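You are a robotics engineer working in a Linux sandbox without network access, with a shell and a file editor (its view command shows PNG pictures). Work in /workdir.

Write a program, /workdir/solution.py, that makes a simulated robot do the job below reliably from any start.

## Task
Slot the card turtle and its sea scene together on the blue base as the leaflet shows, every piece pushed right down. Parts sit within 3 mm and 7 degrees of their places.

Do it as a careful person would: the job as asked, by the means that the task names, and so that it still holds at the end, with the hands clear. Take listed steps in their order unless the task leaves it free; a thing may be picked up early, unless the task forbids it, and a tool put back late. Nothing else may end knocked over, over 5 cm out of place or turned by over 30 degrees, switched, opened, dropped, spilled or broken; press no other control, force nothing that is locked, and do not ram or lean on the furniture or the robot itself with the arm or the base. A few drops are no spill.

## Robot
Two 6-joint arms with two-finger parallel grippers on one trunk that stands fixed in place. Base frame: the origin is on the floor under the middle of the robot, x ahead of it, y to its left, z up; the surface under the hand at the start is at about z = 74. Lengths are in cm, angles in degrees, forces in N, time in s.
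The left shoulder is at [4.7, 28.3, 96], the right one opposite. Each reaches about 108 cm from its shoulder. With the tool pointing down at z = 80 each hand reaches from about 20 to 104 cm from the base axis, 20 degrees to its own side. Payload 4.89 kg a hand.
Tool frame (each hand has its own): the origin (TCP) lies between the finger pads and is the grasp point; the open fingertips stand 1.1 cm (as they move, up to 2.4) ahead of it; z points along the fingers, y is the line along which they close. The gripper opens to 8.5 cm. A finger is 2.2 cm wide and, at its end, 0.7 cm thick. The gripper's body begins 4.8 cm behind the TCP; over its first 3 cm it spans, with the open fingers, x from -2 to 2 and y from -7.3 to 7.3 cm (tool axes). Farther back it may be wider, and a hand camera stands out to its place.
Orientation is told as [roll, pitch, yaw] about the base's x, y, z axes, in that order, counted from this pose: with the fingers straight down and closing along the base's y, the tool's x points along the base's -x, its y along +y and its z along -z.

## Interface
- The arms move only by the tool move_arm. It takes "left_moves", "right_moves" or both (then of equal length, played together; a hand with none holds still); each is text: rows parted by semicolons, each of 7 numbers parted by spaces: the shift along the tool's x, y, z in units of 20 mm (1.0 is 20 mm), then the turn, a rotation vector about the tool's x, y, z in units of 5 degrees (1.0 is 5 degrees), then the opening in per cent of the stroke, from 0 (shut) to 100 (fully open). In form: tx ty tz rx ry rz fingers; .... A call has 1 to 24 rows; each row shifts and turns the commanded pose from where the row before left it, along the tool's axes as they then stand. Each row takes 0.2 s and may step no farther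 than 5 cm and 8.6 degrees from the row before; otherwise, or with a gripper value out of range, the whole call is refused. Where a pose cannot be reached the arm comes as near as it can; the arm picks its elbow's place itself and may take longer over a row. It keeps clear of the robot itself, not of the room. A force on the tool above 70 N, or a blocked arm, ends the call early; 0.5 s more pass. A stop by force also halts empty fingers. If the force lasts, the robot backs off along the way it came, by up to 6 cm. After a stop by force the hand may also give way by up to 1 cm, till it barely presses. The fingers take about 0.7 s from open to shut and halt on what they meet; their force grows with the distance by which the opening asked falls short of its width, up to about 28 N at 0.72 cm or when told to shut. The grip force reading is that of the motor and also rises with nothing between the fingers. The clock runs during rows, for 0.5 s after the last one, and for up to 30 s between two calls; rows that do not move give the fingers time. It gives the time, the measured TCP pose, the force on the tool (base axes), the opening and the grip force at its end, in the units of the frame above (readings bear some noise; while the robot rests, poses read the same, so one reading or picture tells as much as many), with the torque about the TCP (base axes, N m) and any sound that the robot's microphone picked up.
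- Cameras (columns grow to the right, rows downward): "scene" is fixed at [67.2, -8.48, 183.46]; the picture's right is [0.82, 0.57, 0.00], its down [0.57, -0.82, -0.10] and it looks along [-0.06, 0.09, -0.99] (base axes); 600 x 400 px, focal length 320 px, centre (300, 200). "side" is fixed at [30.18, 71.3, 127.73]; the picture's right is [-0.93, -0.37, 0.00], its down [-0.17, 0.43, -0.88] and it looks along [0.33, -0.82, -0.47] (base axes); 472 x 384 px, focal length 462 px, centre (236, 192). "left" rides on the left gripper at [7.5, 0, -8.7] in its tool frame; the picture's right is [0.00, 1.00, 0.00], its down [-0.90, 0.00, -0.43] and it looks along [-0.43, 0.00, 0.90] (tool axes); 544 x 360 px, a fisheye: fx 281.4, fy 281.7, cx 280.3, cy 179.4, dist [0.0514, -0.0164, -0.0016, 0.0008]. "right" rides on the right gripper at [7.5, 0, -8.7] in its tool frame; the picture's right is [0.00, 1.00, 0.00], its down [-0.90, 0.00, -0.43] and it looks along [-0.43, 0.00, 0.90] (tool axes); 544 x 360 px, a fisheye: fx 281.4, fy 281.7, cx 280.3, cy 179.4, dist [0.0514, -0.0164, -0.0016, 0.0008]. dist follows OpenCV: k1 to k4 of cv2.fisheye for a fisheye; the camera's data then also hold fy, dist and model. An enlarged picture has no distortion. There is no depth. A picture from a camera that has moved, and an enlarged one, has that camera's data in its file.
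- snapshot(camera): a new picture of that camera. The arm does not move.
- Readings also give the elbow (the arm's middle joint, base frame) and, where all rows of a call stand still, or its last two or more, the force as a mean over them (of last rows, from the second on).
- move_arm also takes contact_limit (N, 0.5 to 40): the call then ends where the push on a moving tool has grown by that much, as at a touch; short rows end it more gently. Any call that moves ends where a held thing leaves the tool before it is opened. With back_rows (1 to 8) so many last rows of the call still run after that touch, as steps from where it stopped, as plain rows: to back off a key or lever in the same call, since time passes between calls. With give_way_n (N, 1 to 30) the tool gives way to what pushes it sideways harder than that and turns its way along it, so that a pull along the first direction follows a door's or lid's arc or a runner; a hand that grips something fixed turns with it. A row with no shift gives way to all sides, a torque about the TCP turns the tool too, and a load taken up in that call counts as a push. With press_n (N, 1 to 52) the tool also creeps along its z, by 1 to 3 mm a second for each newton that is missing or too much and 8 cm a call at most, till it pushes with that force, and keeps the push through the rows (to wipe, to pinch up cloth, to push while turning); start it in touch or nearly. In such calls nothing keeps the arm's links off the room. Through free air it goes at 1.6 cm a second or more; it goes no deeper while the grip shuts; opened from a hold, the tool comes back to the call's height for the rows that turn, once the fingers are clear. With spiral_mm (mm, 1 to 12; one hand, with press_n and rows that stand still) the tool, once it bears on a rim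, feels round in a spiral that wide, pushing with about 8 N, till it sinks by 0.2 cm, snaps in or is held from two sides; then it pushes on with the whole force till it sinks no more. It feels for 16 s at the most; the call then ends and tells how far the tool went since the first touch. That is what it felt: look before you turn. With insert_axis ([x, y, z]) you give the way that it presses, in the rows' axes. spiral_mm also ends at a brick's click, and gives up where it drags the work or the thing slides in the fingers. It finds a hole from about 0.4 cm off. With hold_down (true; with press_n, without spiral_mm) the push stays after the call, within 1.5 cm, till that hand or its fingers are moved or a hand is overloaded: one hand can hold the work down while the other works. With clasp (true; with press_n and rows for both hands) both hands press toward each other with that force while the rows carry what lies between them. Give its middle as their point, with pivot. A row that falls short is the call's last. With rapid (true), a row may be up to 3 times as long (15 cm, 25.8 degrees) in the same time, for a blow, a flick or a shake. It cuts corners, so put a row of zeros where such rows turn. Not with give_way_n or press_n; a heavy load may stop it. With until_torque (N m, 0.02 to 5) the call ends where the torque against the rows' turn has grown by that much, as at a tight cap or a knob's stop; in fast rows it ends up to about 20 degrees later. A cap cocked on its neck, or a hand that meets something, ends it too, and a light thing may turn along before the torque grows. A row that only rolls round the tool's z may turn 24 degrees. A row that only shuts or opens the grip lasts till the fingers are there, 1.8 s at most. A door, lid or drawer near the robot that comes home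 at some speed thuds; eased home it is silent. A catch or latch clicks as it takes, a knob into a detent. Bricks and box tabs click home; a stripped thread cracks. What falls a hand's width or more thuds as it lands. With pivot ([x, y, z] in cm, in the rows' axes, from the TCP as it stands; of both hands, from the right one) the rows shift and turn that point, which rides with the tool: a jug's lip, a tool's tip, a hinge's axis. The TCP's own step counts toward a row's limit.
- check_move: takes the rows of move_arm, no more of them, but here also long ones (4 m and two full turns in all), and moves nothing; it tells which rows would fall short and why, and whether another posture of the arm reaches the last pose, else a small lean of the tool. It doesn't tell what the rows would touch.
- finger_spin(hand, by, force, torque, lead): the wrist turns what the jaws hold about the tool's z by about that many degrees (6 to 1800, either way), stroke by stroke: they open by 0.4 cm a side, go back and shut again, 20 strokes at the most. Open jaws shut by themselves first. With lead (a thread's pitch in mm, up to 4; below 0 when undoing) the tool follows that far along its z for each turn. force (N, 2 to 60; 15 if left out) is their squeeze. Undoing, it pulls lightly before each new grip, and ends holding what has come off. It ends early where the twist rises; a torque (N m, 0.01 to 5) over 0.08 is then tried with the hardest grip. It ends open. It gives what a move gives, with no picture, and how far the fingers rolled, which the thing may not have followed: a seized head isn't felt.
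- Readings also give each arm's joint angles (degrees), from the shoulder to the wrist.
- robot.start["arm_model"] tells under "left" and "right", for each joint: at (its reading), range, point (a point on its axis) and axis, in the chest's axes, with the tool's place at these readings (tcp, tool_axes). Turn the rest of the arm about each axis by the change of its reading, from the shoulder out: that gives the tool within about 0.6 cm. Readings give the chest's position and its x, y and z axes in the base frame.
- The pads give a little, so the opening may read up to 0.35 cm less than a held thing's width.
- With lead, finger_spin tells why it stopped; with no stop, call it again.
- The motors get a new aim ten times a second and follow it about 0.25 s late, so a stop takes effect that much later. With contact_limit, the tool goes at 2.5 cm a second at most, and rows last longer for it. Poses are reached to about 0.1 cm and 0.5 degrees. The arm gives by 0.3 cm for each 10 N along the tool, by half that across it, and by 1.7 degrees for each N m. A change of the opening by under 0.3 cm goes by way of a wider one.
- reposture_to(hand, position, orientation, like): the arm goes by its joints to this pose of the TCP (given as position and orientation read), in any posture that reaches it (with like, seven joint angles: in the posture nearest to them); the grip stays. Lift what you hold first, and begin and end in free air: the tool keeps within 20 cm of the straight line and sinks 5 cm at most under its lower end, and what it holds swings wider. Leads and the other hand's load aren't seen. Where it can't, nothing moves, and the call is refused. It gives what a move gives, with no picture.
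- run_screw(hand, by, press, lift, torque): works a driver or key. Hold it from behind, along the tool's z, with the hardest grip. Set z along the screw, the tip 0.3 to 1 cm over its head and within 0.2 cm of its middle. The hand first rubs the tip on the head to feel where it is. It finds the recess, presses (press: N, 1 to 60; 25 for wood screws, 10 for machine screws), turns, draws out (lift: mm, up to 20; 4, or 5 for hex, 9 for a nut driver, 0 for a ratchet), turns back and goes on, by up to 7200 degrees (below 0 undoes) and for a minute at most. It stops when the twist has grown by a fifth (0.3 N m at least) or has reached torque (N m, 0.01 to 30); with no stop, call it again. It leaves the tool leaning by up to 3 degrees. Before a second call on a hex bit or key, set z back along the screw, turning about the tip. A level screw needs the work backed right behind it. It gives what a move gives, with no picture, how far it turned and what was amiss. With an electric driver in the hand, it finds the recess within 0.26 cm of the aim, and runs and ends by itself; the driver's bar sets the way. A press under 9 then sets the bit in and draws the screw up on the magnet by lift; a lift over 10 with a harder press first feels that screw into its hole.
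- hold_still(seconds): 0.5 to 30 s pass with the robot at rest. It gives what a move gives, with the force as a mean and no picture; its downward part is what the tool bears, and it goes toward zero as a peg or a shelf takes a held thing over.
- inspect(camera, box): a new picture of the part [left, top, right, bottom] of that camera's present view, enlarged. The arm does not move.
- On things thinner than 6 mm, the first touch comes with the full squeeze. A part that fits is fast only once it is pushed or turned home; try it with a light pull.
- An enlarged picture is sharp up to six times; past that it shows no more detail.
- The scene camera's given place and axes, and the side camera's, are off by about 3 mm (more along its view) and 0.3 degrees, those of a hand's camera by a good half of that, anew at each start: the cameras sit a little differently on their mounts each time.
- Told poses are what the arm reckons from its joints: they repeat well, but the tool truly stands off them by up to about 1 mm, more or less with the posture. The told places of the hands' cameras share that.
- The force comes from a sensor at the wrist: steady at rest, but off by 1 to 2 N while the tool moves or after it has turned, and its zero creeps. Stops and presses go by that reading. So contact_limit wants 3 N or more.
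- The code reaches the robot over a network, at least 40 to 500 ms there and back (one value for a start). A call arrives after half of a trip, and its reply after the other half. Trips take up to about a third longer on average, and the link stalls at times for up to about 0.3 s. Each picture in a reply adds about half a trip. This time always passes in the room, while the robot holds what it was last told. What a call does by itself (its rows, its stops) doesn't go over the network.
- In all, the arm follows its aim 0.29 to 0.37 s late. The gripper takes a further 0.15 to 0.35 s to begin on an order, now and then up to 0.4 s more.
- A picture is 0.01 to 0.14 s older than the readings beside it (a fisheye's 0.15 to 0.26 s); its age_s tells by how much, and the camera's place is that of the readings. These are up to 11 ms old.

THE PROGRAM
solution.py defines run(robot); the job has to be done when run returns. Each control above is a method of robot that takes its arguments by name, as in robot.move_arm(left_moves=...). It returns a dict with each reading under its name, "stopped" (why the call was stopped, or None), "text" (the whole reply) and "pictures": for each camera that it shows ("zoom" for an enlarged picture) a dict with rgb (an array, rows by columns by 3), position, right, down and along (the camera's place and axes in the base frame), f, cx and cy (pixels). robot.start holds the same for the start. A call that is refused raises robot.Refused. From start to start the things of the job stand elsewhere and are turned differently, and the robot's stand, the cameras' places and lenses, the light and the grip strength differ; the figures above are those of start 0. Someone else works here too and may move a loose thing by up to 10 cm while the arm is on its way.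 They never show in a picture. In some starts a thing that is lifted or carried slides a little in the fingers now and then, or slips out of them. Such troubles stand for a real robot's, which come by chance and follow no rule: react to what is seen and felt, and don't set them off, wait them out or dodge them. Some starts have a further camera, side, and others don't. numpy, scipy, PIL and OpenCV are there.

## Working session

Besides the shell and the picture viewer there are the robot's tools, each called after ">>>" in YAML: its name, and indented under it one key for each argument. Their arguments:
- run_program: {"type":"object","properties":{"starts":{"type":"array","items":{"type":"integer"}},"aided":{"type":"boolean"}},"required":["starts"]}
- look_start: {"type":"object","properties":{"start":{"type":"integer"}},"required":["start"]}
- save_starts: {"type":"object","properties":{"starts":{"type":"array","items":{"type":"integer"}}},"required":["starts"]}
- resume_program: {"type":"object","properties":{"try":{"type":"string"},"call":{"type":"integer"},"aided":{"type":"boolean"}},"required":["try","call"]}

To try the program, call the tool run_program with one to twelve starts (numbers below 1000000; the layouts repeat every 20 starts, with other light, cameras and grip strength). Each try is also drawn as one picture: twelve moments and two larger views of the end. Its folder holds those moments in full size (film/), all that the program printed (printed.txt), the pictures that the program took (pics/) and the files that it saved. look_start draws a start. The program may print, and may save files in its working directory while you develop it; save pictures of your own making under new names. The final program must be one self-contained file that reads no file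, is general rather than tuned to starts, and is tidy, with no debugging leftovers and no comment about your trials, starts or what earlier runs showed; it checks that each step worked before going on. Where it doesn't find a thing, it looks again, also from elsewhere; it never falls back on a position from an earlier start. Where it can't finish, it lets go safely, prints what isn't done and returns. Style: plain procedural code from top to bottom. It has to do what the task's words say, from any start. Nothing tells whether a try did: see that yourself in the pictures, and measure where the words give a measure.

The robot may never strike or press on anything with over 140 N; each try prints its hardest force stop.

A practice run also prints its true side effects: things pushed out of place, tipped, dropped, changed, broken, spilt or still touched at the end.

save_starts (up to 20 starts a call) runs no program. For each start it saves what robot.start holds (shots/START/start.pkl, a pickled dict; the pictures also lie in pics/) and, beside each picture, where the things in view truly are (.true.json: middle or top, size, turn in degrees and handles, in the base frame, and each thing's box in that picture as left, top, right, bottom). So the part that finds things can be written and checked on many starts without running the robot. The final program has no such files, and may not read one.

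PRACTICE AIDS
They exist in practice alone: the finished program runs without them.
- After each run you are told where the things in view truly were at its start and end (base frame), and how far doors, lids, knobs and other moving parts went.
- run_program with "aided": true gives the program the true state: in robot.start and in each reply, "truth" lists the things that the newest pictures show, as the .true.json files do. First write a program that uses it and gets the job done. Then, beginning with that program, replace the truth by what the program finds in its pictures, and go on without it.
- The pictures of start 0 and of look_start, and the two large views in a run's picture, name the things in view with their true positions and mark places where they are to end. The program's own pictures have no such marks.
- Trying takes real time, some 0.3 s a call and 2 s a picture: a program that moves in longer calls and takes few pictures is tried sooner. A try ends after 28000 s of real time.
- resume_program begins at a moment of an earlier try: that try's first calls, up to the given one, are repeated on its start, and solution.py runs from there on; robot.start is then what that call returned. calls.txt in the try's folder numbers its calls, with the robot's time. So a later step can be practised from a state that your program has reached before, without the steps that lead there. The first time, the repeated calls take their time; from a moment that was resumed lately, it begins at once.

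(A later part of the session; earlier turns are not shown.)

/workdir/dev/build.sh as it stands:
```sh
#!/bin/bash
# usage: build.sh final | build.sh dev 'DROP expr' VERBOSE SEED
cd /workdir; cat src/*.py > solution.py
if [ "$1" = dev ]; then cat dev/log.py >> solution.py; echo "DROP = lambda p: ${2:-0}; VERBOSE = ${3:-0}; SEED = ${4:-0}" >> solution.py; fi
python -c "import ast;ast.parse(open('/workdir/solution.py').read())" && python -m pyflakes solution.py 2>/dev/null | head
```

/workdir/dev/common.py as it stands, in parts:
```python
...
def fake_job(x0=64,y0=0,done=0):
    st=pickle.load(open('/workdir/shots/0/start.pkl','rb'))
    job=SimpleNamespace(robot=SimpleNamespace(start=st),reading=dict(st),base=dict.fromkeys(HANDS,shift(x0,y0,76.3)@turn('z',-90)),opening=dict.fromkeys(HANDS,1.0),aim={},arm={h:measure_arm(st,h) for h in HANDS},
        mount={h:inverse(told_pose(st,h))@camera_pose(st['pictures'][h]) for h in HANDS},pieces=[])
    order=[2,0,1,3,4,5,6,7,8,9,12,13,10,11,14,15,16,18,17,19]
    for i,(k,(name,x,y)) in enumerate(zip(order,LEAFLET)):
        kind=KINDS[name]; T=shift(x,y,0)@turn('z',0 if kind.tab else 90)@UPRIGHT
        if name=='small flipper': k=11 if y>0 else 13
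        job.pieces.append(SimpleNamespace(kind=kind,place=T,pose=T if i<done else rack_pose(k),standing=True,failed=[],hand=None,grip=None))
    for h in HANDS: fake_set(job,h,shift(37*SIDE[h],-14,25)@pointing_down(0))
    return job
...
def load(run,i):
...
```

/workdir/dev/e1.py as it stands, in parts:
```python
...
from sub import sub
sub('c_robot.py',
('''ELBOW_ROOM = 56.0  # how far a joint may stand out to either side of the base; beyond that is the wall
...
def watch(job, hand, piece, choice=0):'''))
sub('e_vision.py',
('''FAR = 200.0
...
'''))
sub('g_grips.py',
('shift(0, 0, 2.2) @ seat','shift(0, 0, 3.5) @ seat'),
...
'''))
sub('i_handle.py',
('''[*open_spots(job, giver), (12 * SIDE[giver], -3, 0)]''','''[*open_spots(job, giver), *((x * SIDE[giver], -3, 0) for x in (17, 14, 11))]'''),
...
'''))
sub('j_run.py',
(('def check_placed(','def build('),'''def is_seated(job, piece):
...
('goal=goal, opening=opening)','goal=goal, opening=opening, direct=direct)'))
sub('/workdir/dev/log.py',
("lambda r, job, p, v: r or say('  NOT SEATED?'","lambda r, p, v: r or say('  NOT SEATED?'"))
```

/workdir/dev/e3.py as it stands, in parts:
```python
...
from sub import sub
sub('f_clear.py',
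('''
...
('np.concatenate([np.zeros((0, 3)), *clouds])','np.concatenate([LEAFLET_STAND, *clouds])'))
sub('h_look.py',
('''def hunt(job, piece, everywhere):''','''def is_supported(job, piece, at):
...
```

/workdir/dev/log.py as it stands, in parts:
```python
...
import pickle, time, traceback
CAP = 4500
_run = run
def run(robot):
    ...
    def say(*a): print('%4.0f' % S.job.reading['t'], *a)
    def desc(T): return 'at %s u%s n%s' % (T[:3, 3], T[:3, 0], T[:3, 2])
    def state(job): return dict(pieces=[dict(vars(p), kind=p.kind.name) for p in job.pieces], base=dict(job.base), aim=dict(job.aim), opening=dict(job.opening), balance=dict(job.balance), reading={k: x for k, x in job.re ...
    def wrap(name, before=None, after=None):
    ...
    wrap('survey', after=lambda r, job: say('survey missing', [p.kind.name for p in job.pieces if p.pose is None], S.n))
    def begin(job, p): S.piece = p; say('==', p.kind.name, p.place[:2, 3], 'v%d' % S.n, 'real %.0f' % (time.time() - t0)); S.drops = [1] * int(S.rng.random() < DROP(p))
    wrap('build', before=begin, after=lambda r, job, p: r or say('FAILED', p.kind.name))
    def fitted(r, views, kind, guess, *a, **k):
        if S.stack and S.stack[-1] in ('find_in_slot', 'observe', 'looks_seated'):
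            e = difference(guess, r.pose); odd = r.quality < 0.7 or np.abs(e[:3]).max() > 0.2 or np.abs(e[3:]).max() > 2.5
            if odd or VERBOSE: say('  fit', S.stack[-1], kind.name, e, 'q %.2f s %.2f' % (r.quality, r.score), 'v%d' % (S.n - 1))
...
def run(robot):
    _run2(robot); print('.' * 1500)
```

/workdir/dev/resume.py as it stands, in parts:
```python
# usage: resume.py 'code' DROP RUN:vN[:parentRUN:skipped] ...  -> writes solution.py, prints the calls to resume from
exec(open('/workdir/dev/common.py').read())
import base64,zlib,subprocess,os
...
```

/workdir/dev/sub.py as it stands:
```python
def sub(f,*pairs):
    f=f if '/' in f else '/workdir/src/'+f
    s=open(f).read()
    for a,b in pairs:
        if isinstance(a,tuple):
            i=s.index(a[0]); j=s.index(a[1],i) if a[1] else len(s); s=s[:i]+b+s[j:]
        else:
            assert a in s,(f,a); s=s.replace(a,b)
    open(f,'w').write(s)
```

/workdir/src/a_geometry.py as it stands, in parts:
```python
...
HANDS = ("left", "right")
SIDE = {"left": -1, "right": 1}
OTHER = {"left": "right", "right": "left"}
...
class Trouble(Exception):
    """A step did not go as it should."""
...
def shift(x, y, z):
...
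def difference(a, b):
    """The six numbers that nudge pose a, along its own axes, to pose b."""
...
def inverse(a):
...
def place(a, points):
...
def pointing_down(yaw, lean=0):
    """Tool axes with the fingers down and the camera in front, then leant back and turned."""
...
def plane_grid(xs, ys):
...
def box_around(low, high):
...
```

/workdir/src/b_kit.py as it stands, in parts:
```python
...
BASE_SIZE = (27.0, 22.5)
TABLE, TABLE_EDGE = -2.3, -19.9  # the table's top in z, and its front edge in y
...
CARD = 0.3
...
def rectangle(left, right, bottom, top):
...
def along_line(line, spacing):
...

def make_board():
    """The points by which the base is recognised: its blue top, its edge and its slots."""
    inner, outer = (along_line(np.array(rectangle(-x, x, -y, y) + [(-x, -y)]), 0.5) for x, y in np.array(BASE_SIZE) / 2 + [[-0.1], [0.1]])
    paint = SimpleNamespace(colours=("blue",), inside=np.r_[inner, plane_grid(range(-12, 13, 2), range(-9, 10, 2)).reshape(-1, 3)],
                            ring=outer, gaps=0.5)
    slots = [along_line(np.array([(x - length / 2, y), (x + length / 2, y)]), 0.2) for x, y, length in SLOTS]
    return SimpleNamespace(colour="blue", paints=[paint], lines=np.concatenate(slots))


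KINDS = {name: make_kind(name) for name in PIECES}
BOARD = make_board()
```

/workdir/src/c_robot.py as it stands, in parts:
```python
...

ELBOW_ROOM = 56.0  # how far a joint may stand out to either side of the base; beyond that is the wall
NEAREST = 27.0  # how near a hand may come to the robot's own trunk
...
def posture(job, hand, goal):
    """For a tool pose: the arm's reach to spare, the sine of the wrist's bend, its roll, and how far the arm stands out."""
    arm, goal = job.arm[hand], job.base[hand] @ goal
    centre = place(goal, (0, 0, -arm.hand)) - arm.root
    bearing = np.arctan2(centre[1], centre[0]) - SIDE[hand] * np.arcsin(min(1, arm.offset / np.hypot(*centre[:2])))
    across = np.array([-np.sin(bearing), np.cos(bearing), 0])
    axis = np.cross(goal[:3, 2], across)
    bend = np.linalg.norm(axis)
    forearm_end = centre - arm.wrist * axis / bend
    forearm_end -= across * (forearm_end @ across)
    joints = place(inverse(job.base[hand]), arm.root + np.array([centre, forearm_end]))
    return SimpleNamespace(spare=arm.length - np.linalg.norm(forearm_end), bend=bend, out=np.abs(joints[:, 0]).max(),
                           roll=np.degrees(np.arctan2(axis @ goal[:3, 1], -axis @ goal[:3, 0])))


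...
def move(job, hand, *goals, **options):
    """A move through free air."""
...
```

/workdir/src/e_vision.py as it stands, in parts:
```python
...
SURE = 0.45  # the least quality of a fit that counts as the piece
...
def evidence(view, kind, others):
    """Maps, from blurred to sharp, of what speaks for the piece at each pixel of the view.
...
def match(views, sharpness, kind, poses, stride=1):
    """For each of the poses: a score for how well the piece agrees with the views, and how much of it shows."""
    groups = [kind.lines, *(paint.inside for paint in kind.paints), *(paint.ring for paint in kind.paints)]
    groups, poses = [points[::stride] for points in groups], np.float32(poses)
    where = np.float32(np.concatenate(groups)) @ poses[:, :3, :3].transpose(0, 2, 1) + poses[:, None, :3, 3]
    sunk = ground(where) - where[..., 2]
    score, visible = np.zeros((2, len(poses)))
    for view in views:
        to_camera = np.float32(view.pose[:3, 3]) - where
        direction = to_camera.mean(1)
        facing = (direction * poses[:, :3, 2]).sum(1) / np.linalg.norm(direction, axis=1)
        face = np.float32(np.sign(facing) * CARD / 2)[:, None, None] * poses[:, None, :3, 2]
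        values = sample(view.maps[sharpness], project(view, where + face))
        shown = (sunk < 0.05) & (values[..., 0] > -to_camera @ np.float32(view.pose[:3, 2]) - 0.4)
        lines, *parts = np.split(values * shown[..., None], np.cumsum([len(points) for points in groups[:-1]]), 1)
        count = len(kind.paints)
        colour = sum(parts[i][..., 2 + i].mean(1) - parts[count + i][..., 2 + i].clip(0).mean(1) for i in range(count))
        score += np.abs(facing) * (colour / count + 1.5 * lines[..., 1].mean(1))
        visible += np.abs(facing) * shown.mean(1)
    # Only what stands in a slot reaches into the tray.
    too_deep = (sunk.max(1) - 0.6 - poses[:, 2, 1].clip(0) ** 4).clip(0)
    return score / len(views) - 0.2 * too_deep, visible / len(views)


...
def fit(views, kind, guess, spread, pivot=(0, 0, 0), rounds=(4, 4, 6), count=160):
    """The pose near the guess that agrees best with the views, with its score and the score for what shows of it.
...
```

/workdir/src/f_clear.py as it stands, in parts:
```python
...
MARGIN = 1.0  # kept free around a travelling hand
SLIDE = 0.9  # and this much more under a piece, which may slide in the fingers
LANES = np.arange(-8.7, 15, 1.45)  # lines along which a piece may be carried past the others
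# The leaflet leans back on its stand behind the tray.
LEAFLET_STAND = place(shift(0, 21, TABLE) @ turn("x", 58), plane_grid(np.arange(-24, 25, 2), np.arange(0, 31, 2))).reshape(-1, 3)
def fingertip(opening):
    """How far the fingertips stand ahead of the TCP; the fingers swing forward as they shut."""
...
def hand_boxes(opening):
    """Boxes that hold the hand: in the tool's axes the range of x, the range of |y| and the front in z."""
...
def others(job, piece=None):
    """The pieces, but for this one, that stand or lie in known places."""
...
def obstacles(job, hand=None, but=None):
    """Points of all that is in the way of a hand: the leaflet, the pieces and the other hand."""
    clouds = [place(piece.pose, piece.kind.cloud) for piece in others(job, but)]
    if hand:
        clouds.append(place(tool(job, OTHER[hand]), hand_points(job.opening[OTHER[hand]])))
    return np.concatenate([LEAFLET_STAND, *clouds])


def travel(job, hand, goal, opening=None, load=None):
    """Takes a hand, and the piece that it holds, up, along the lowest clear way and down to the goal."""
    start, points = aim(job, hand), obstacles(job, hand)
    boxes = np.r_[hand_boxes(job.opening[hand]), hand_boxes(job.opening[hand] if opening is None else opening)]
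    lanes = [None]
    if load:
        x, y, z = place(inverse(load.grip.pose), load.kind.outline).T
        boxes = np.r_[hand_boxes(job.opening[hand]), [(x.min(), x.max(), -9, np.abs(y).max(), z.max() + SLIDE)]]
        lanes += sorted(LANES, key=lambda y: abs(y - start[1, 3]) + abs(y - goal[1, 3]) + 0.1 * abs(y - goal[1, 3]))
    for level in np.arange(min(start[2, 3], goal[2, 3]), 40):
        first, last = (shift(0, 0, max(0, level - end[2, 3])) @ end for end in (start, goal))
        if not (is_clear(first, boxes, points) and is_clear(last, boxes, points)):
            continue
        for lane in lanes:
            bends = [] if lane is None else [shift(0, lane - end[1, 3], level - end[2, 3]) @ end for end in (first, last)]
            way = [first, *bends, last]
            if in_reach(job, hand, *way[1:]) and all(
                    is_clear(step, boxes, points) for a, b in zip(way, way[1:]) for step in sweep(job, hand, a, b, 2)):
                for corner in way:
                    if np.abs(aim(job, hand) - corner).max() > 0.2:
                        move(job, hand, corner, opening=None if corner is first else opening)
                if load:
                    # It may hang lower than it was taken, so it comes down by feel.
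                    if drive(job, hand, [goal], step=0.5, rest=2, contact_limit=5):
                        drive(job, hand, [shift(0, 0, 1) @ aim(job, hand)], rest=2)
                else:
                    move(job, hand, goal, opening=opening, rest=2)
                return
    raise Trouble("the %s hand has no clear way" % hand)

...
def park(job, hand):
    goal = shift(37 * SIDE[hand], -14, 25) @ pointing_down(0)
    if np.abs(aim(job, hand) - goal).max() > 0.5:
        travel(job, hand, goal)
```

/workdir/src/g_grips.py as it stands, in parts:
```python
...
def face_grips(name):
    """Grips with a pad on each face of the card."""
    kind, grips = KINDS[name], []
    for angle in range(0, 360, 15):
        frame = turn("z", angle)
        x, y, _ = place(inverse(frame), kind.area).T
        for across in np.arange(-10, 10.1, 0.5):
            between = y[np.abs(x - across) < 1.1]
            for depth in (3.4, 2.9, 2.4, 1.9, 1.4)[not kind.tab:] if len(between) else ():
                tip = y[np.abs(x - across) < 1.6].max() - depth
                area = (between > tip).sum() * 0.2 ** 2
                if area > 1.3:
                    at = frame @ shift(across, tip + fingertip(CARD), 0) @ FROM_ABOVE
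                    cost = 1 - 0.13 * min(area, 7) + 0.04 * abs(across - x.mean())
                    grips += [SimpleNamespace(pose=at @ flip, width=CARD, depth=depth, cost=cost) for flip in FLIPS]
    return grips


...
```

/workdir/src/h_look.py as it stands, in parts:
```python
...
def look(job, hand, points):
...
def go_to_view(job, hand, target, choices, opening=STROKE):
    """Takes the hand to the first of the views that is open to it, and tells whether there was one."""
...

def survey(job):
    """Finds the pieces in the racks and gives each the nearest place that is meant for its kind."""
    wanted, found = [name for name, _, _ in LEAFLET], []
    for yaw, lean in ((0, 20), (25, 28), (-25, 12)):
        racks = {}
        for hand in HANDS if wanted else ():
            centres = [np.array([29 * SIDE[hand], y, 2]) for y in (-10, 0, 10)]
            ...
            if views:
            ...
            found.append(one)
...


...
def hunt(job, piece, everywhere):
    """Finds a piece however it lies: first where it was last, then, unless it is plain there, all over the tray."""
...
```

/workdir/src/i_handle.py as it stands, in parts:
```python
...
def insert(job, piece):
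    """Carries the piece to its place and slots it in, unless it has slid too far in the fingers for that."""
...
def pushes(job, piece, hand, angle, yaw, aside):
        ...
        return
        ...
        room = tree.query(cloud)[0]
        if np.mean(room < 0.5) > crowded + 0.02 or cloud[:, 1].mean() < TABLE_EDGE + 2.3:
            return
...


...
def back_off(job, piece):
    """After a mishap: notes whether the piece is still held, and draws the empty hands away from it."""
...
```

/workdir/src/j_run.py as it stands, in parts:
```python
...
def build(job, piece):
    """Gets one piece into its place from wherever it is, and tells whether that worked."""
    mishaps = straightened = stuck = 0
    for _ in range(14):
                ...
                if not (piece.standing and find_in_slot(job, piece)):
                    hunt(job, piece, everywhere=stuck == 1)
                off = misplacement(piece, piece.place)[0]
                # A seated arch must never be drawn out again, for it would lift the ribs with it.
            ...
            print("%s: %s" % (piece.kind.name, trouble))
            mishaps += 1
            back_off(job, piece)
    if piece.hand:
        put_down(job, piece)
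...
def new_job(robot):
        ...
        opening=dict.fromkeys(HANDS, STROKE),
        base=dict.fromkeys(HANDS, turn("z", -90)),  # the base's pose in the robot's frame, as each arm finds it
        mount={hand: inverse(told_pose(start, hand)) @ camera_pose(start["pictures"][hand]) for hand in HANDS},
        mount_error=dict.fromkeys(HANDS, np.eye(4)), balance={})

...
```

View /tmp/a.png

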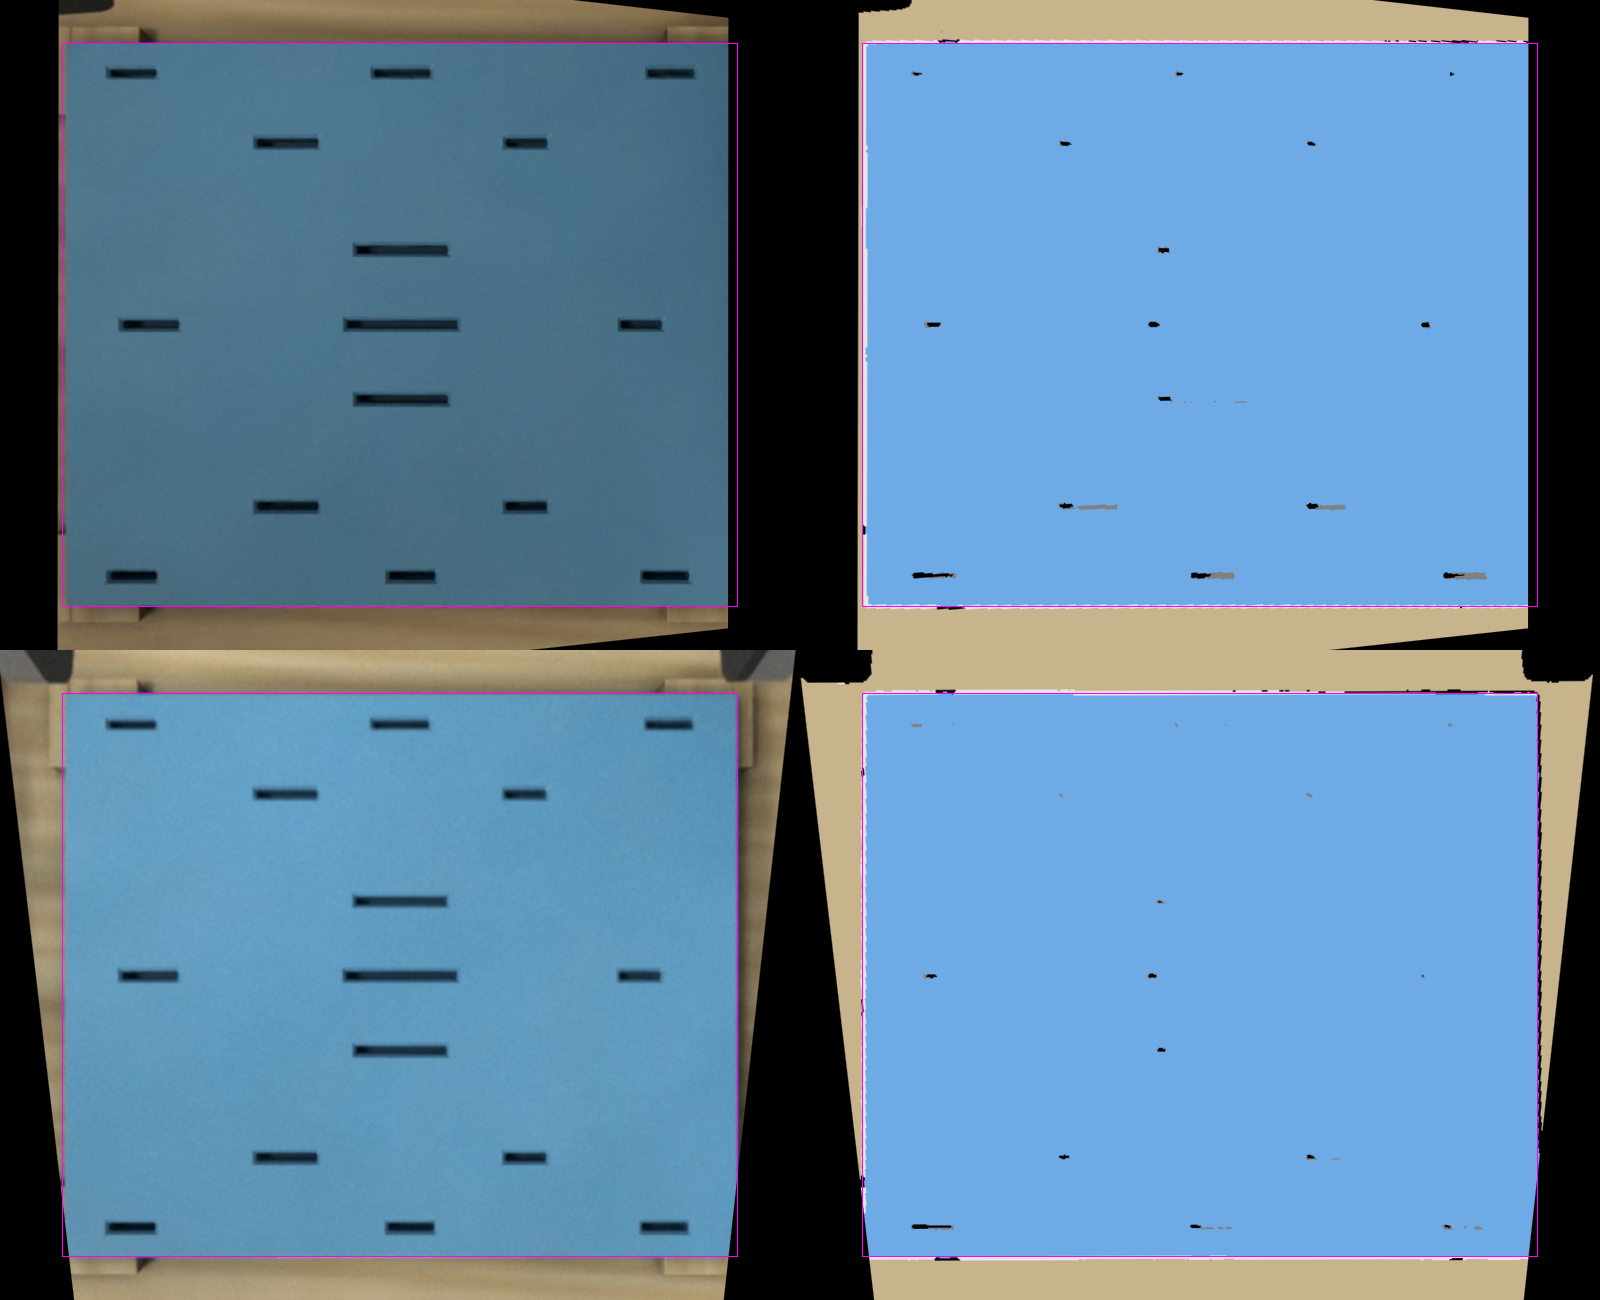

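```bash
cd /workdir && cat > /tmp/e2.py <<'E'
import sys; sys.path.insert(0,'/workdir/dev')
from sub import sub
sub('b_kit.py',
(('def make_board():','KINDS = {'),'''def make_board():
    """The points by which the base is recognised: its blue top, out to its edge."""
    inner, outer = (along_line(np.array(rectangle(-x, x, -y, y) + [(-x, -y)]), 0.5) for x, y in np.array(BASE_SIZE) / 2 + [[-0.1], [0.1]])
    top = plane_grid(range(-12, 13, 2), range(-9, 10, 2)).reshape(-1, 3)
    paint = SimpleNamespace(colours=("blue",), inside=np.r_[inner, top], ring=outer, gaps=0)
    return SimpleNamespace(colour="blue", paints=[paint], lines=np.zeros((0, 3)))


'''))
sub('e_vision.py',
('1.5 * lines[..., 1].mean(1))','1.5 * lines[..., 1].sum(1) / max(1, len(groups[0])))'))
sub('f_clear.py',
('''SLIDE = 0.9  # and this much more under a piece, which may slide in the fingers
''',''),
('return np.concatenate([LEAFLET_STAND, *clouds])','return np.concatenate([job.stand, *clouds])'),
('''        boxes = np.r_[hand_boxes(job.opening[hand]), [(x.min(), x.max(), -9, np.abs(y).max(), z.max() + SLIDE)]]
''','''        # The piece may slide until it leaves the fingers, and must catch on nothing even then.
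        slide = min(fingertip(CARD) - z.min(), DEPTHS[0]) - 0.7
        boxes = np.r_[hand_boxes(job.opening[hand]), [(x.min(), x.max(), -9, np.abs(y).max(), z.max() + slide)]]
'''),
('''                        move(job, hand, corner, opening=None if corner is first else opening)
''','''                        move(job, hand, corner, opening=None if corner is first else opening, **care)
'''),
('''    lanes = [None]
''','''    lanes, care = [None], {}
'''),
('''+ 0.1 * abs(y - goal[1, 3]))
''','''+ 0.1 * abs(y - goal[1, 3]))
        # One that was not drawn straight from its slot may swing round in them, so it goes by feel.
        care = {} if load.standing else dict(contact_limit=6)
'''),
('''LANES = ''','''DEPTHS = (3.4, 2.9, 2.4, 1.9, 1.4)  # how far the fingers may reach over a card
LANES = '''))
sub('g_grips.py',('for depth in (3.4, 2.9, 2.4, 1.9, 1.4)[not kind.tab:]','for depth in DEPTHS[not kind.tab:]'))
sub('h_look.py',
('''def survey(job):''','''def follow_base(job):
    """Looks whether the base has been shifted, and if so reckons from its new place."""
    for hand in HANDS * 2:
        park(job, OTHER[hand])
        if not go_to_view(job, hand, (0, 0, 0), [(38, yaw, -10, 10) for yaw in (0, 30)]):
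            continue
        view = look(job, hand, box_around((-22, -20, 0), (22, 20, 0)))
        found = fit([evidence(view, BOARD, others(job))], BOARD, np.eye(4), (5, 5, 0, 0, 0, 5), rounds=(10, 4, 6))
        moved = np.abs(difference(np.eye(4), found.pose) / (1, 1, 1, 5, 5, 5)).max()
        if found.quality > SURE and moved > 0.07:
            job.base = {one: job.base[one] @ found.pose for one in HANDS}
            job.stand = place(inverse(found.pose), job.stand)
        if found.quality > SURE and moved < 0.5:
            return
    raise Trouble("the blue base is not to be seen")


def survey(job):'''))
sub('j_run.py',
('''                    hunt(job, piece, everywhere=stuck == 1)
''','''                    follow_base(job)
                    hunt(job, piece, everywhere=stuck == 1)
'''),
('mount_error=dict.fromkeys(HANDS, np.eye(4)), balance={})','mount_error=dict.fromkeys(HANDS, np.eye(4)), balance={}, stand=LEAFLET_STAND)'))
sub('/workdir/dev/common.py',("for h in HANDS},pieces=[])","for h in HANDS},pieces=[],stand=LEAFLET_STAND)"))
E
python /tmp/e2.py; grep -n "SLIDE\|LEAFLET_STAND" src/*.py dev/*.py | head; cat dev/resume.py
```

```text
src/f_clear.py:9:LEAFLET_STAND = place(shift(0, 21, TABLE) @ turn("x", 58), plane_grid(np.arange(-24, 25, 2), np.arange(0, 31, 2))).reshape(-1, 3)
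src/j_run.py:99:        mount_error=dict.fromkeys(HANDS, np.eye(4)), balance={}, stand=LEAFLET_STAND)
dev/common.py:41:        mount={h:inverse(told_pose(st,h))@camera_pose(st['pictures'][h]) for h in HANDS},pieces=[],stand=LEAFLET_STAND)
dev/e3.py:7:LEAFLET_STAND = place(shift(0, 21, TABLE) @ turn("x", 58), plane_grid(np.arange(-24, 25, 2), np.arange(0, 31, 2))).reshape(-1, 3)
dev/e3.py:12:('np.concatenate([np.zeros((0, 3)), *clouds])','np.concatenate([LEAFLET_STAND, *clouds])'))
dev/sol_025.py:723:SLIDE = 0.9  # and this much more under a piece, which may slide in the fingers
dev/sol_025.py:726:LEAFLET_STAND = place(shift(0, 21, TABLE) @ turn("x", 58), plane_grid(np.arange(-24, 25, 2), np.arange(0, 31, 2))).reshape(-1, 3)
dev/sol_025.py:778:    return np.concatenate([LEAFLET_STAND, *clouds])
dev/sol_025.py:788:        boxes = np.r_[hand_boxes(job.opening[hand]), [(x.min(), x.max(), -9, np.abs(y).max(), z.max() + SLIDE)]]
# usage: resume.py 'code' DROP RUN:vN[:parentRUN:skipped] ...  -> writes solution.py, prints the calls to resume from
exec(open('/workdir/dev/common.py').read())
import base64,zlib,subprocess,os
blobs={}
for spec in sys.argv[3:]:
    run_,n,*parent=spec.split(':'); n=int(n); start=run_.split('start')[1]
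    d=load(run_,n); st=pickle.load(open(f'/workdir/shots/{start}/start.pkl','rb'))
    for p in st['pictures'].values(): p['rgb']=np.zeros_like(p['rgb'])
    err={}
    for i in range(12,19):
        e=load(parent[0] if parent else run_,i); err[e['hand']]=inverse(e['view'].told)@e['state']['base'][e['hand']]@e['view'].pose
    call=min((l.split() for l in open(f'/workdir/runs/{run_}/calls.txt') if 'inspect' in l),key=lambda c:abs(float(c[1])-d['state']['reading']['t']))
    print(run_,call,d['tag'],d['state']['reading']['t']); blobs[float(call[1])]=(st,d['state'],err)
blob=base64.b64encode(zlib.compress(pickle.dumps(blobs))).decode()
subprocess.run(['/workdir/dev/build.sh','dev',sys.argv[2]])
open('/workdir/solution.py','a').write(f'''
import base64, zlib
_blobs = pickle.loads(zlib.decompress(base64.b64decode("{blob}")))
_run3 = run
def run(robot):
    global new_job, assemble
    _st, _state, _err = _blobs[min(_blobs, key=lambda t: abs(t - robot.start['t']))]; _new_job = new_job
    class R:
        start = _st
        def __getattr__(s, n): return getattr(robot, n)
    def new_job(_):
        job = _new_job(SimpleNamespace(start=_st)); job.reading = robot.start; job.mount_error = _err
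        for k in ('base', 'aim', 'opening', 'balance'): setattr(job, k, _state[k])
        job.pieces = [SimpleNamespace(**dict(vars(q), **dict(p, kind=KINDS[p['kind']]))) for p, q in zip(_state['pieces'], job.pieces)]
        return job
    def assemble(job):
        piece = job.pieces[_state['cur']]; piece.failed = []
        {sys.argv[1]}
    _run3(R())
''')
```

```bash
cd /workdir && cat > /tmp/e3.py <<'E'
import sys; sys.path.insert(0,'/workdir/dev')
from sub import sub
sub('f_clear.py',('slide = min(fingertip(CARD) - z.min(), DEPTHS[0]) - 0.7','slide = np.clip(fingertip(CARD) - z.min(), 0.7, DEPTHS[0]) - 0.7'),('dict(contact_limit=6)','dict(contact_limit=10)'))
sub('/workdir/dev/log.py',
("    def begin(job, p): S.piece = p;","    def begin(job, p):\n        if CHECK_BASE and [q is p for q in job.pieces].index(True) in (0, 3, 8, 14, 19): follow_base(job)\n        S.piece = p;"),
("CAP = 4500","CAP = 4500; CHECK_BASE = 1"),
("    def fitted(r, views, kind, guess, *a, **k):\n","    def fitted(r, views, kind, guess, *a, **k):\n        if kind is BOARD: return say('  base', difference(guess, r.pose)[[0, 1, 5]], 'q %.2f' % r.quality, 'v%d' % (S.n - 1))\n"),
("balance=dict(job.balance),","balance=dict(job.balance), stand=job.stand,"),
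("print('.' * 1500)","print('.' * 2500)"))
E
python /tmp/e3.py; python - <<'E'
exec(open('/workdir/dev/common.py').read())
for i in (31,32,33,34,35,36):
    d=load('025_start39',i); print(i,d['tag'],d['state']['reading']['t'])
E
ls shots | tr '\n' ' '
```

```text
31 build insert observe 354.4
32 build insert observe 376.6
33 build hunt search_around 404.8
34 build hunt search_around 410.5
35 build hunt search_around 418.2
36 build hunt search_around 427.1
0 1 10 11 12 13 14 15 16 17 18 19 2 20 21 23 28 3 4 5 6 7 8 9 
```

>>> save_starts:
  starts: [39]

```text
shots/39: start.pkl, pics/000_scene.true.json, pics/000_right.true.json, pics/000_left.true.json, pics/000_side.true.json
```

```bash
cd /workdir && sed -i 's/CHECK_BASE = 1/CHECK_BASE = 0/' dev/log.py && python dev/resume.py 'follow_base(job); print(job.base["left"][:3,3]); piece.last = np.array([-51., 0]); piece.done = build(job, piece); job.pieces[1].done = build(job, job.pieces[1])' 0 025_start39:33
```

```text
025_start39 ['160', '405.1', 's', 'inspect'] build hunt search_around 404.8
```

>>> resume_program:
  try: "025_start39"
  call: 160

```text
start 39: the program crashed; ended at 509 s after 51 calls; force stops 0; side effects: none; picture: runs/027_start39/film.png
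truly, at the start (base frame, cm): long shell rib middle [65.6, 39.9, 79.2], turned -90.0 degrees; short shell rib middle [54.0, 39.7, 78.9], turned -90.0 degrees; short shell rib middle [54.0, -25.7, 78.9], turned -90.0 degrees; large shell arch middle [59.8, 39.7, 78.7], turned -90.0 degrees; medium shell arch middle [48.2, 40.3, 78.5], turned -90.0 degrees; medium shell arch middle [48.2, -25.3, 78.5], turned -90.0 degrees; small shell arch middle [42.4, 39.3, 78.0], turned -90.0 degrees; small shell arch middle [42.4, -24.9, 78.0], turned -90.0 degrees; turtle head middle [59.8, 28.7, 78.9], turned -90.0 degrees; turtle tail middle [42.4, -16.3, 77.4], turned -90.0 degrees; large flipper middle [48.2, 29.0, 77.6], turned -90.0 degrees; large flipper middle [59.8, -18.5, 77.6], turned -90.0 degrees; small flipper middle [42.4, 30.3, 77.2], turned -90.0 degrees; small flipper middle [48.2, -15.0, 77.2], turned -90.0 degrees; seaweed frond middle [65.6, 26.7, 80.7], turned -90.0 degrees; seaweed frond middle [65.6, -15.3, 80.7], turned -90.0 degrees
truly, at the end (base frame, cm): long shell rib middle [55.8, -17.2, 79.2], turned -92.0 degrees; short shell rib middle [53.9, 35.2, 77.5], turned 90.0 degrees; short shell rib middle [54.9, -49.9, 78.9], turned -92.0 degrees; large shell arch middle [62.5, 15.5, 78.7], turned -92.0 degrees; medium shell arch middle [50.9, 16.3, 78.5], turned -92.0 degrees; medium shell arch middle [49.1, -49.3, 78.5], turned -92.0 degrees; small shell arch middle [45.0, 15.4, 78.0], turned -91.0 degrees; small shell arch middle [43.3, -48.8, 78.0], turned -92.0 degrees; turtle head middle [62.2, 4.4, 78.9], turned -91.0 degrees; turtle tail middle [43.6, -40.2, 77.4], turned -92.0 degrees; large flipper middle [50.6, 5.0, 77.6], turned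 -91.0 degrees; large flipper middle [60.9, -42.8, 77.6], turned -92.0 degrees; small flipper middle [44.8, 6.4, 77.2], turned -91.0 degrees; small flipper middle [49.4, -39.1, 77.2], turned -92.0 degrees; seaweed frond middle [67.9, 2.2, 80.7], turned -92.0 degrees; seaweed frond middle [66.8, -39.8, 80.7], turned -92.0 degrees
rearm on something outside); the com [ 28.95 -13.82  25.24] 8.48
short rib: the right hand stopped in row 2 (right hand): the arm was blocked (forearm on something outside); the commanded pose is now the measured one
 450 FAILED short rib
 450 == long rib [0. 0.] v2 real 53
 501   stop ['travel'] right stopped in row 7 (right hand): the arm was blocked (forearm on something outside); the com [ 29.4  -14.53  23.13] 8.48
Clearing away: the right hand stopped in row 7 (right hand): the arm was blocked (forearm on something outside); the commanded pose is now the measured one
Not in place: short rib, short rib, large arch, medium arch, medium arch, small arch, small arch, head, tail, large flipper, small flipper, large flipper, small flipper, sign, seaweed, seaweed, coral, starfish, fish
 509   stop ['final', 'travel'] right stopped in row 9 (right hand): the arm was blocked (forearm on something outside); the com [ 30.11 -14.    25.36] 8.48
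Traceback (most recent call last):
  File "solution.py", line 1719, in run
    _run3(R())
    ~~~~~^^^^^
  File "solution.py", line 1699, in run
    _run2(robot); print('.' * 2500)
    ~~~~~^^^^^^^
  File "solution.py", line 1695, in run
    if not any(p.hand for p in job.pieces): go_to_view(job, 'right', (0, 0, 3), [(38, 0, 20, 8)]); photograph(job, 'right', box_around((-14, -12, 0), (14, 12, 10))); park(job, 'right')
                                                                                                                                                                      ~~~~^^^^^^^^^^^^^^
  File "solution.py", line 838, in park
    travel(job, hand, goal)
    ~~~~~~^^^^^^^^^^^^^^^^^
  File "solution.py", line 1626, in g
    try: r = f(*a, **k)
             ~^^^^^^^^^
  File "solution.py", line 814, in travel
    move(job, hand, corner, opening=None if corner is first else opening, **care)
    ~~~~^^^^^^^^^^^^^^^^^^^^^^^^^^^^^^^^^^^^^^^^^^^^^^^^^^^^^^^^^^^^^^^^^^^^^^^^^
  File "solution.py", line 1689, in move2
    return mv(job, hand, *goals, **k)
  File "solution.py", line 361, in move
    raise Trouble("the %s hand %s" % (hand, stopped))
<run_path>.Trouble: the right hand stopped in row 9 (right hand): the arm was blocked (forearm on something outside); the commanded pose is now the measured one
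```

```bash
cd /workdir; head -14 runs/027_start39/printed.txt | cut -c1-220; ls runs | tail -5
```

```text
 411   base [23.89  1.87 -1.39] q 0.85 v0
 420   base [ 0.39 -0.   -0.28] q 0.64 v1
[ 55.81 -17.22  76.38]
 420 == short rib [0. 3.] v2 real 20
 424   stop ['build', 'travel'] right stopped in row 10 (right hand): the arm was blocked; the commanded pose is now the measure [ 27.22 -10.38  25.72] 8.48
short rib: the right hand stopped in row 10 (right hand): the arm was blocked; the commanded pose is now the measured one
 425   stop ['build', 'travel'] right stopped in row 3 (right hand): the arm was blocked (forearm on something outside); the com [ 28.59 -10.88  25.69] 8.48
short rib: the right hand stopped in row 3 (right hand): the arm was blocked (forearm on something outside); the commanded pose is now the measured one
 427   stop ['build', 'travel'] right stopped in row 2 (right hand): the arm was blocked; the commanded pose is now the measured [ 27.76 -11.2   25.69] 8.48
short rib: the right hand stopped in row 2 (right hand): the arm was blocked; the commanded pose is now the measured one
 430   stop ['build', 'travel'] right stopped in row 3 (right hand): the arm was blocked (forearm on something outside); the com [ 27.78 -11.6   25.54] 8.48
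short rib: the right hand stopped in row 3 (right hand): the arm was blocked (forearm on something outside); the commanded pose is now the measured one
 431   stop ['build', 'travel'] right stopped in row 3 (right hand): the arm was blocked; the commanded pose is now the measured [ 29.09 -11.94  25.5 ] 8.48
short rib: the right hand stopped in row 3 (right hand): the arm was blocked; the commanded pose is now the measured one
025_start36
025_start37
025_start38
025_start39
027_start39
```

View /workdir/runs/027_start39/film.png

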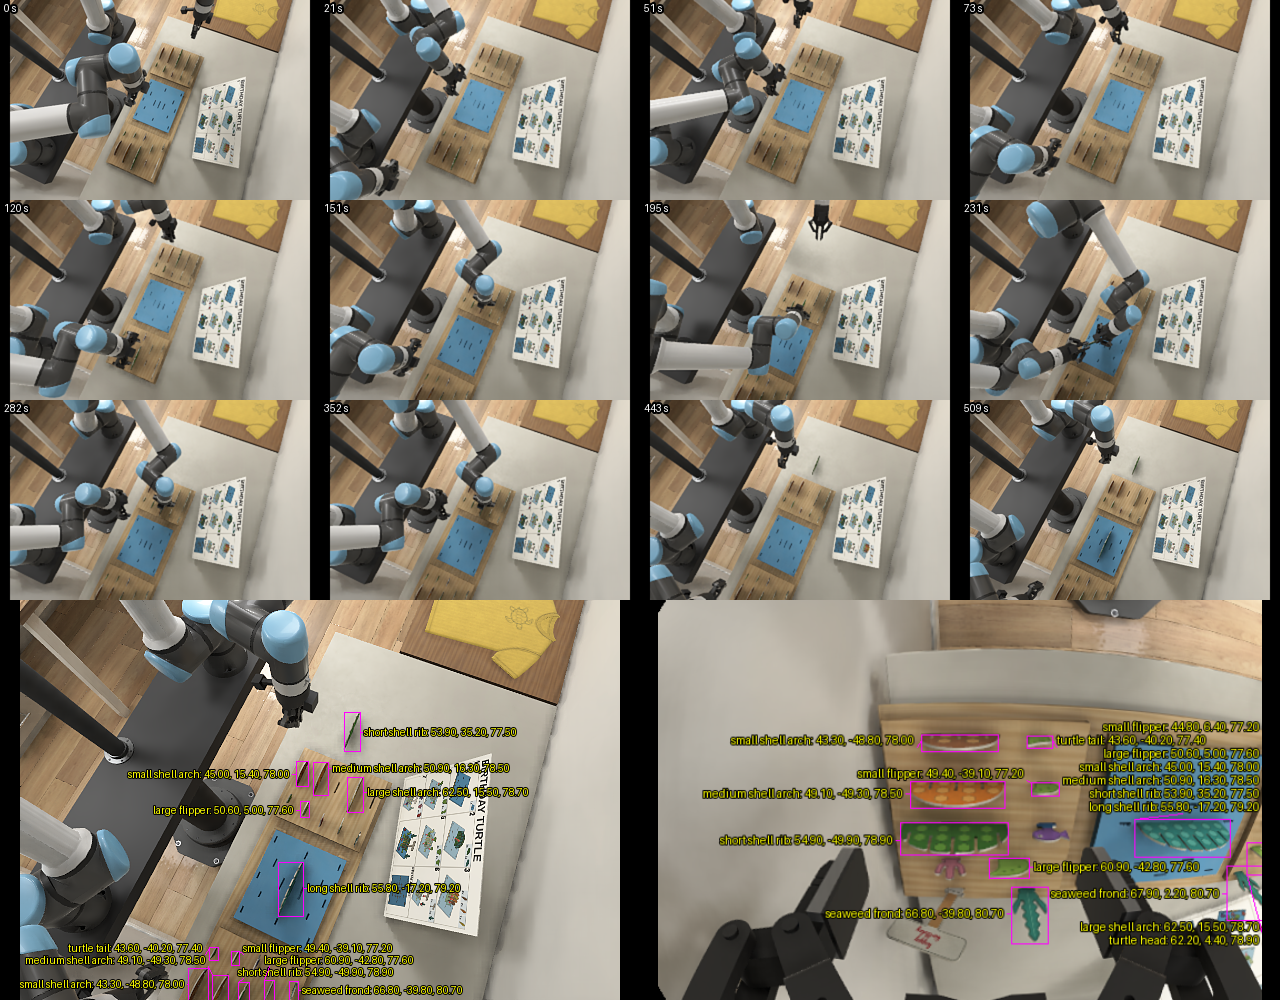

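```bash
cd /workdir && cat > /tmp/e4.py <<'E'
import sys; sys.path.insert(0,'/workdir/dev')
from sub import sub
sub('c_robot.py',('joints = place(inverse(job.base[hand]), arm.root','joints = place(inverse(job.base[hand] @ job.room), arm.root'),
('how far a joint may stand out to either side of the base; beyond that is the wall',"how far a joint may stand out to either side of the base's first place; beyond that is the wall"))
sub('f_clear.py',('np.concatenate([job.stand, *clouds])','np.concatenate([place(job.room, LEAFLET_STAND), *clouds])'),
('goal = shift(37 * SIDE[hand], -14, 25) @ pointing_down(0)','goal = job.room @ shift(37 * SIDE[hand], -14, 25) @ pointing_down(0)'))
sub('h_look.py',('job.stand = place(inverse(found.pose), job.stand)','job.room = inverse(found.pose) @ job.room'))
sub('i_handle.py',('or cloud[:, 1].mean() < TABLE_EDGE + 2.3','or place(inverse(job.room), cloud.mean(0))[1] < TABLE_EDGE + 2.3'))
sub('j_run.py',(', balance={}, stand=LEAFLET_STAND)',', balance={})'),
('''as each arm finds it
''','''as each arm finds it
        room=np.eye(4),  # the base's first place, from which the wall, the leaflet and the table's edge are reckoned
'''),
('mishaps = straightened = stuck = 0','mishaps = straightened = stuck = blocked = 0'),
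('''            mishaps += 1
            back_off(job, piece)
''','''            mishaps, blocked = mishaps + 1, blocked + ("blocked" in str(trouble))
            back_off(job, piece)
            if blocked > 1:
                raise
'''))
sub('/workdir/dev/common.py',("stand=LEAFLET_STAND)","room=np.eye(4))"))
sub('/workdir/dev/log.py',("stand=job.stand,","room=job.room,"),("CHECK_BASE = 0","CHECK_BASE = 1"))
E
python /tmp/e4.py; dev/build.sh dev 0
```

```text
(no output)
```

>>> run_program:
  starts: [39,40,41,42,43,44,45,47,48,46,50,51]

```text
start 39: the program ran to its end; ended at 1501 s after 718 calls; force stops 0; side effects: none; picture: runs/028_start39/film.png
truly, at the start (base frame, cm): long shell rib middle [65.6, 39.9, 79.2], turned -90.0 degrees; short shell rib middle [54.0, 39.7, 78.9], turned -90.0 degrees; short shell rib middle [54.0, -25.7, 78.9], turned -90.0 degrees; large shell arch middle [59.8, 39.7, 78.7], turned -90.0 degrees; medium shell arch middle [48.2, 40.3, 78.5], turned -90.0 degrees; medium shell arch middle [48.2, -25.3, 78.5], turned -90.0 degrees; small shell arch middle [42.4, 39.3, 78.0], turned -90.0 degrees; small shell arch middle [42.4, -24.9, 78.0], turned -90.0 degrees; turtle head middle [59.8, 28.7, 78.9], turned -90.0 degrees; turtle tail middle [42.4, -16.3, 77.4], turned -90.0 degrees; large flipper middle [48.2, 29.0, 77.6], turned -90.0 degrees; large flipper middle [59.8, -18.5, 77.6], turned -90.0 degrees; small flipper middle [42.4, 30.3, 77.2], turned -90.0 degrees; small flipper middle [48.2, -15.0, 77.2], turned -90.0 degrees; seaweed frond middle [65.6, 26.7, 80.7], turned -90.0 degrees; seaweed frond middle [65.6, -15.3, 80.7], turned -90.0 degrees
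truly, at the end (base frame, cm): long shell rib middle [54.0, 6.9, 79.2], turned -90.0 degrees; short shell rib middle [57.0, 6.9, 78.9], turned -90.0 degrees; short shell rib middle [51.0, 6.9, 78.9], turned -90.0 degrees; large shell arch middle [54.0, 6.9, 79.7], turned -180.0 degrees; medium shell arch middle [54.0, 9.6, 79.5], turned 0.0 degrees; medium shell arch middle [54.0, 4.2, 79.5], turned 0.0 degrees; small shell arch middle [54.0, 12.3, 79.0], turned 0.0 degrees; small shell arch middle [54.0, 1.4, 79.0], turned 0.0 degrees; turtle head middle [54.0, 17.5, 78.9], turned -90.0 degrees; turtle tail middle [54.0, -2.9, 77.4], turned -90.0 degrees; large flipper middle [46.7, 11.3, 77.6], turned -90.0 degrees; large flipper middle [61.4, 11.3, 77.6], turned -90.0 degrees; small flipper middle [46.7, 1.8, 77.2], turned -90.0 degrees; small flipper middle [61.4, 1.8, 77.2], turned -90.0 degrees; seaweed frond middle [64.1, 17.7, 80.7], turned -90.0 degrees; seaweed frond middle [64.1, -3.9, 80.7], turned -90.0 degrees
...........................................................................................................................................................................................................................................................................................................................................................................................................................................................................................................................................................................................................................................................................................................................................................................................................................................................................................................................................................................................................................................................................................................................................................................................................................................................................................................................................................................................................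........................................................................................................................................................................................................................................................................................................................................................................................................................................................................................................................................................................................................................................................................................................................................................................................................................................................................................................................................................................................................................................................................................................................................................................................

start 40: the program ran to its end; ended at 1146 s after 554 calls; force stops 0; side effects: none; picture: runs/028_start40/film.png
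truly, at the start (base frame, cm): long shell rib middle [75.6, 24.9, 79.2], turned -90.0 degrees; short shell rib middle [64.0, 24.7, 78.9], turned -90.0 degrees; short shell rib middle [64.0, -40.7, 78.9], turned -90.0 degrees; large shell arch middle [69.8, 24.7, 78.7], turned -90.0 degrees; medium shell arch middle [58.2, 25.3, 78.5], turned -90.0 degrees; medium shell arch middle [58.2, -40.3, 78.5], turned -90.0 degrees; small shell arch middle [52.4, 24.3, 78.0], turned -90.0 degrees; small shell arch middle [52.4, -39.9, 78.0], turned -90.0 degrees; turtle head middle [69.8, 13.7, 78.9], turned -90.0 degrees; turtle tail middle [52.4, -31.3, 77.4], turned -90.0 degrees; large flipper middle [58.2, 14.0, 77.6], turned -90.0 degrees; large flipper middle [69.8, -33.5, 77.6], turned -90.0 degrees; small flipper middle [52.4, 15.3, 77.2], turned -90.0 degrees; small flipper middle [58.2, -30.0, 77.2], turned -90.0 degrees; seaweed frond middle [75.6, 11.7, 80.7], turned -90.0 degrees; seaweed frond middle [75.6, -30.3, 80.7], turned -90.0 degrees
truly, at the end (base frame, cm): long shell rib middle [64.0, -8.1, 79.2], turned -90.0 degrees; short shell rib middle [67.0, -8.1, 78.9], turned -90.0 degrees; short shell rib middle [61.0, -8.1, 78.9], turned -90.0 degrees; large shell arch middle [64.0, -8.1, 79.7], turned 0.0 degrees; medium shell arch middle [63.9, -5.4, 79.5], turned -180.0 degrees; medium shell arch middle [64.0, -10.8, 79.5], turned -180.0 degrees; small shell arch middle [63.9, -2.7, 79.0], turned 0.0 degrees; small shell arch middle [63.9, -13.5, 79.0], turned -180.0 degrees; turtle head middle [64.0, 2.5, 78.9], turned -90.0 degrees; turtle tail middle [63.9, -17.9, 77.4], turned -90.0 degrees; large flipper middle [56.7, -3.6, 77.6], turned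 -90.0 degrees; large flipper middle [71.3, -3.6, 77.6], turned -90.0 degrees; small flipper middle [56.7, -13.2, 77.2], turned -90.0 degrees; small flipper middle [71.2, -13.2, 77.2], turned -90.0 degrees; seaweed frond middle [74.3, 2.7, 80.7], turned -90.0 degrees; seaweed frond middle [74.1, -18.9, 80.7], turned -90.0 degrees
....................................................................................................................................................................................................................................................................................................................................................................................................................................................................................................................................................................................................................................................................................................................................................................................................................................................................................................................................................................................................................................................................................................................................................................................................................................................................................................................................................................................................................................................................................................................................................................................................................................................................................................................................................................................................................................................................................................................................................................................................................................................................................................................................................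...............................................................................................................................................................................................................................................................................................................................................................................................................................................

start 41: the program ran to its end; ended at 1295 s after 626 calls; force stops 0; side effects: none; picture: runs/028_start41/film.png
truly, at the start (base frame, cm): long shell rib middle [70.6, 34.9, 79.2], turned -90.0 degrees; short shell rib middle [59.0, 34.7, 78.9], turned -90.0 degrees; short shell rib middle [59.0, -30.7, 78.9], turned -90.0 degrees; large shell arch middle [64.8, 34.7, 78.7], turned -90.0 degrees; medium shell arch middle [53.2, 35.3, 78.5], turned -90.0 degrees; medium shell arch middle [53.2, -30.3, 78.5], turned -90.0 degrees; small shell arch middle [47.4, 34.3, 78.0], turned -90.0 degrees; small shell arch middle [47.4, -29.9, 78.0], turned -90.0 degrees; turtle head middle [64.8, 23.7, 78.9], turned -90.0 degrees; turtle tail middle [47.4, -21.3, 77.4], turned -90.0 degrees; large flipper middle [53.2, 24.0, 77.6], turned -90.0 degrees; large flipper middle [64.8, -23.5, 77.6], turned -90.0 degrees; small flipper middle [47.4, 25.3, 77.2], turned -90.0 degrees; small flipper middle [53.2, -20.0, 77.2], turned -90.0 degrees; seaweed frond middle [70.6, 21.7, 80.7], turned -90.0 degrees; seaweed frond middle [70.6, -20.3, 80.7], turned -90.0 degrees
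truly, at the end (base frame, cm): long shell rib middle [59.0, 1.9, 79.2], turned -89.0 degrees; short shell rib middle [62.0, 1.9, 78.9], turned -89.0 degrees; short shell rib middle [56.0, 1.9, 78.9], turned -89.0 degrees; large shell arch middle [59.1, 1.9, 79.7], turned 0.0 degrees; medium shell arch middle [59.0, 4.7, 79.5], turned 0.0 degrees; medium shell arch middle [59.1, -0.8, 79.5], turned -180.0 degrees; small shell arch middle [59.0, 7.3, 79.0], turned 0.0 degrees; small shell arch middle [59.1, -3.4, 79.0], turned 0.0 degrees; turtle head middle [59.0, 12.5, 78.9], turned -90.0 degrees; turtle tail middle [59.0, -7.8, 77.4], turned -90.0 degrees; large flipper middle [51.7, 6.4, 77.6], turned -90.0 degrees; large flipper middle [66.3, 6.3, 77.6], turned -90.0 degrees; small flipper middle [51.7, -3.1, 77.2], turned -90.0 degrees; small flipper middle [66.3, -3.2, 77.2], turned -90.0 degrees; seaweed frond middle [69.1, 12.7, 80.7], turned -90.0 degrees; seaweed frond middle [69.1, -8.9, 80.7], turned -90.0 degrees
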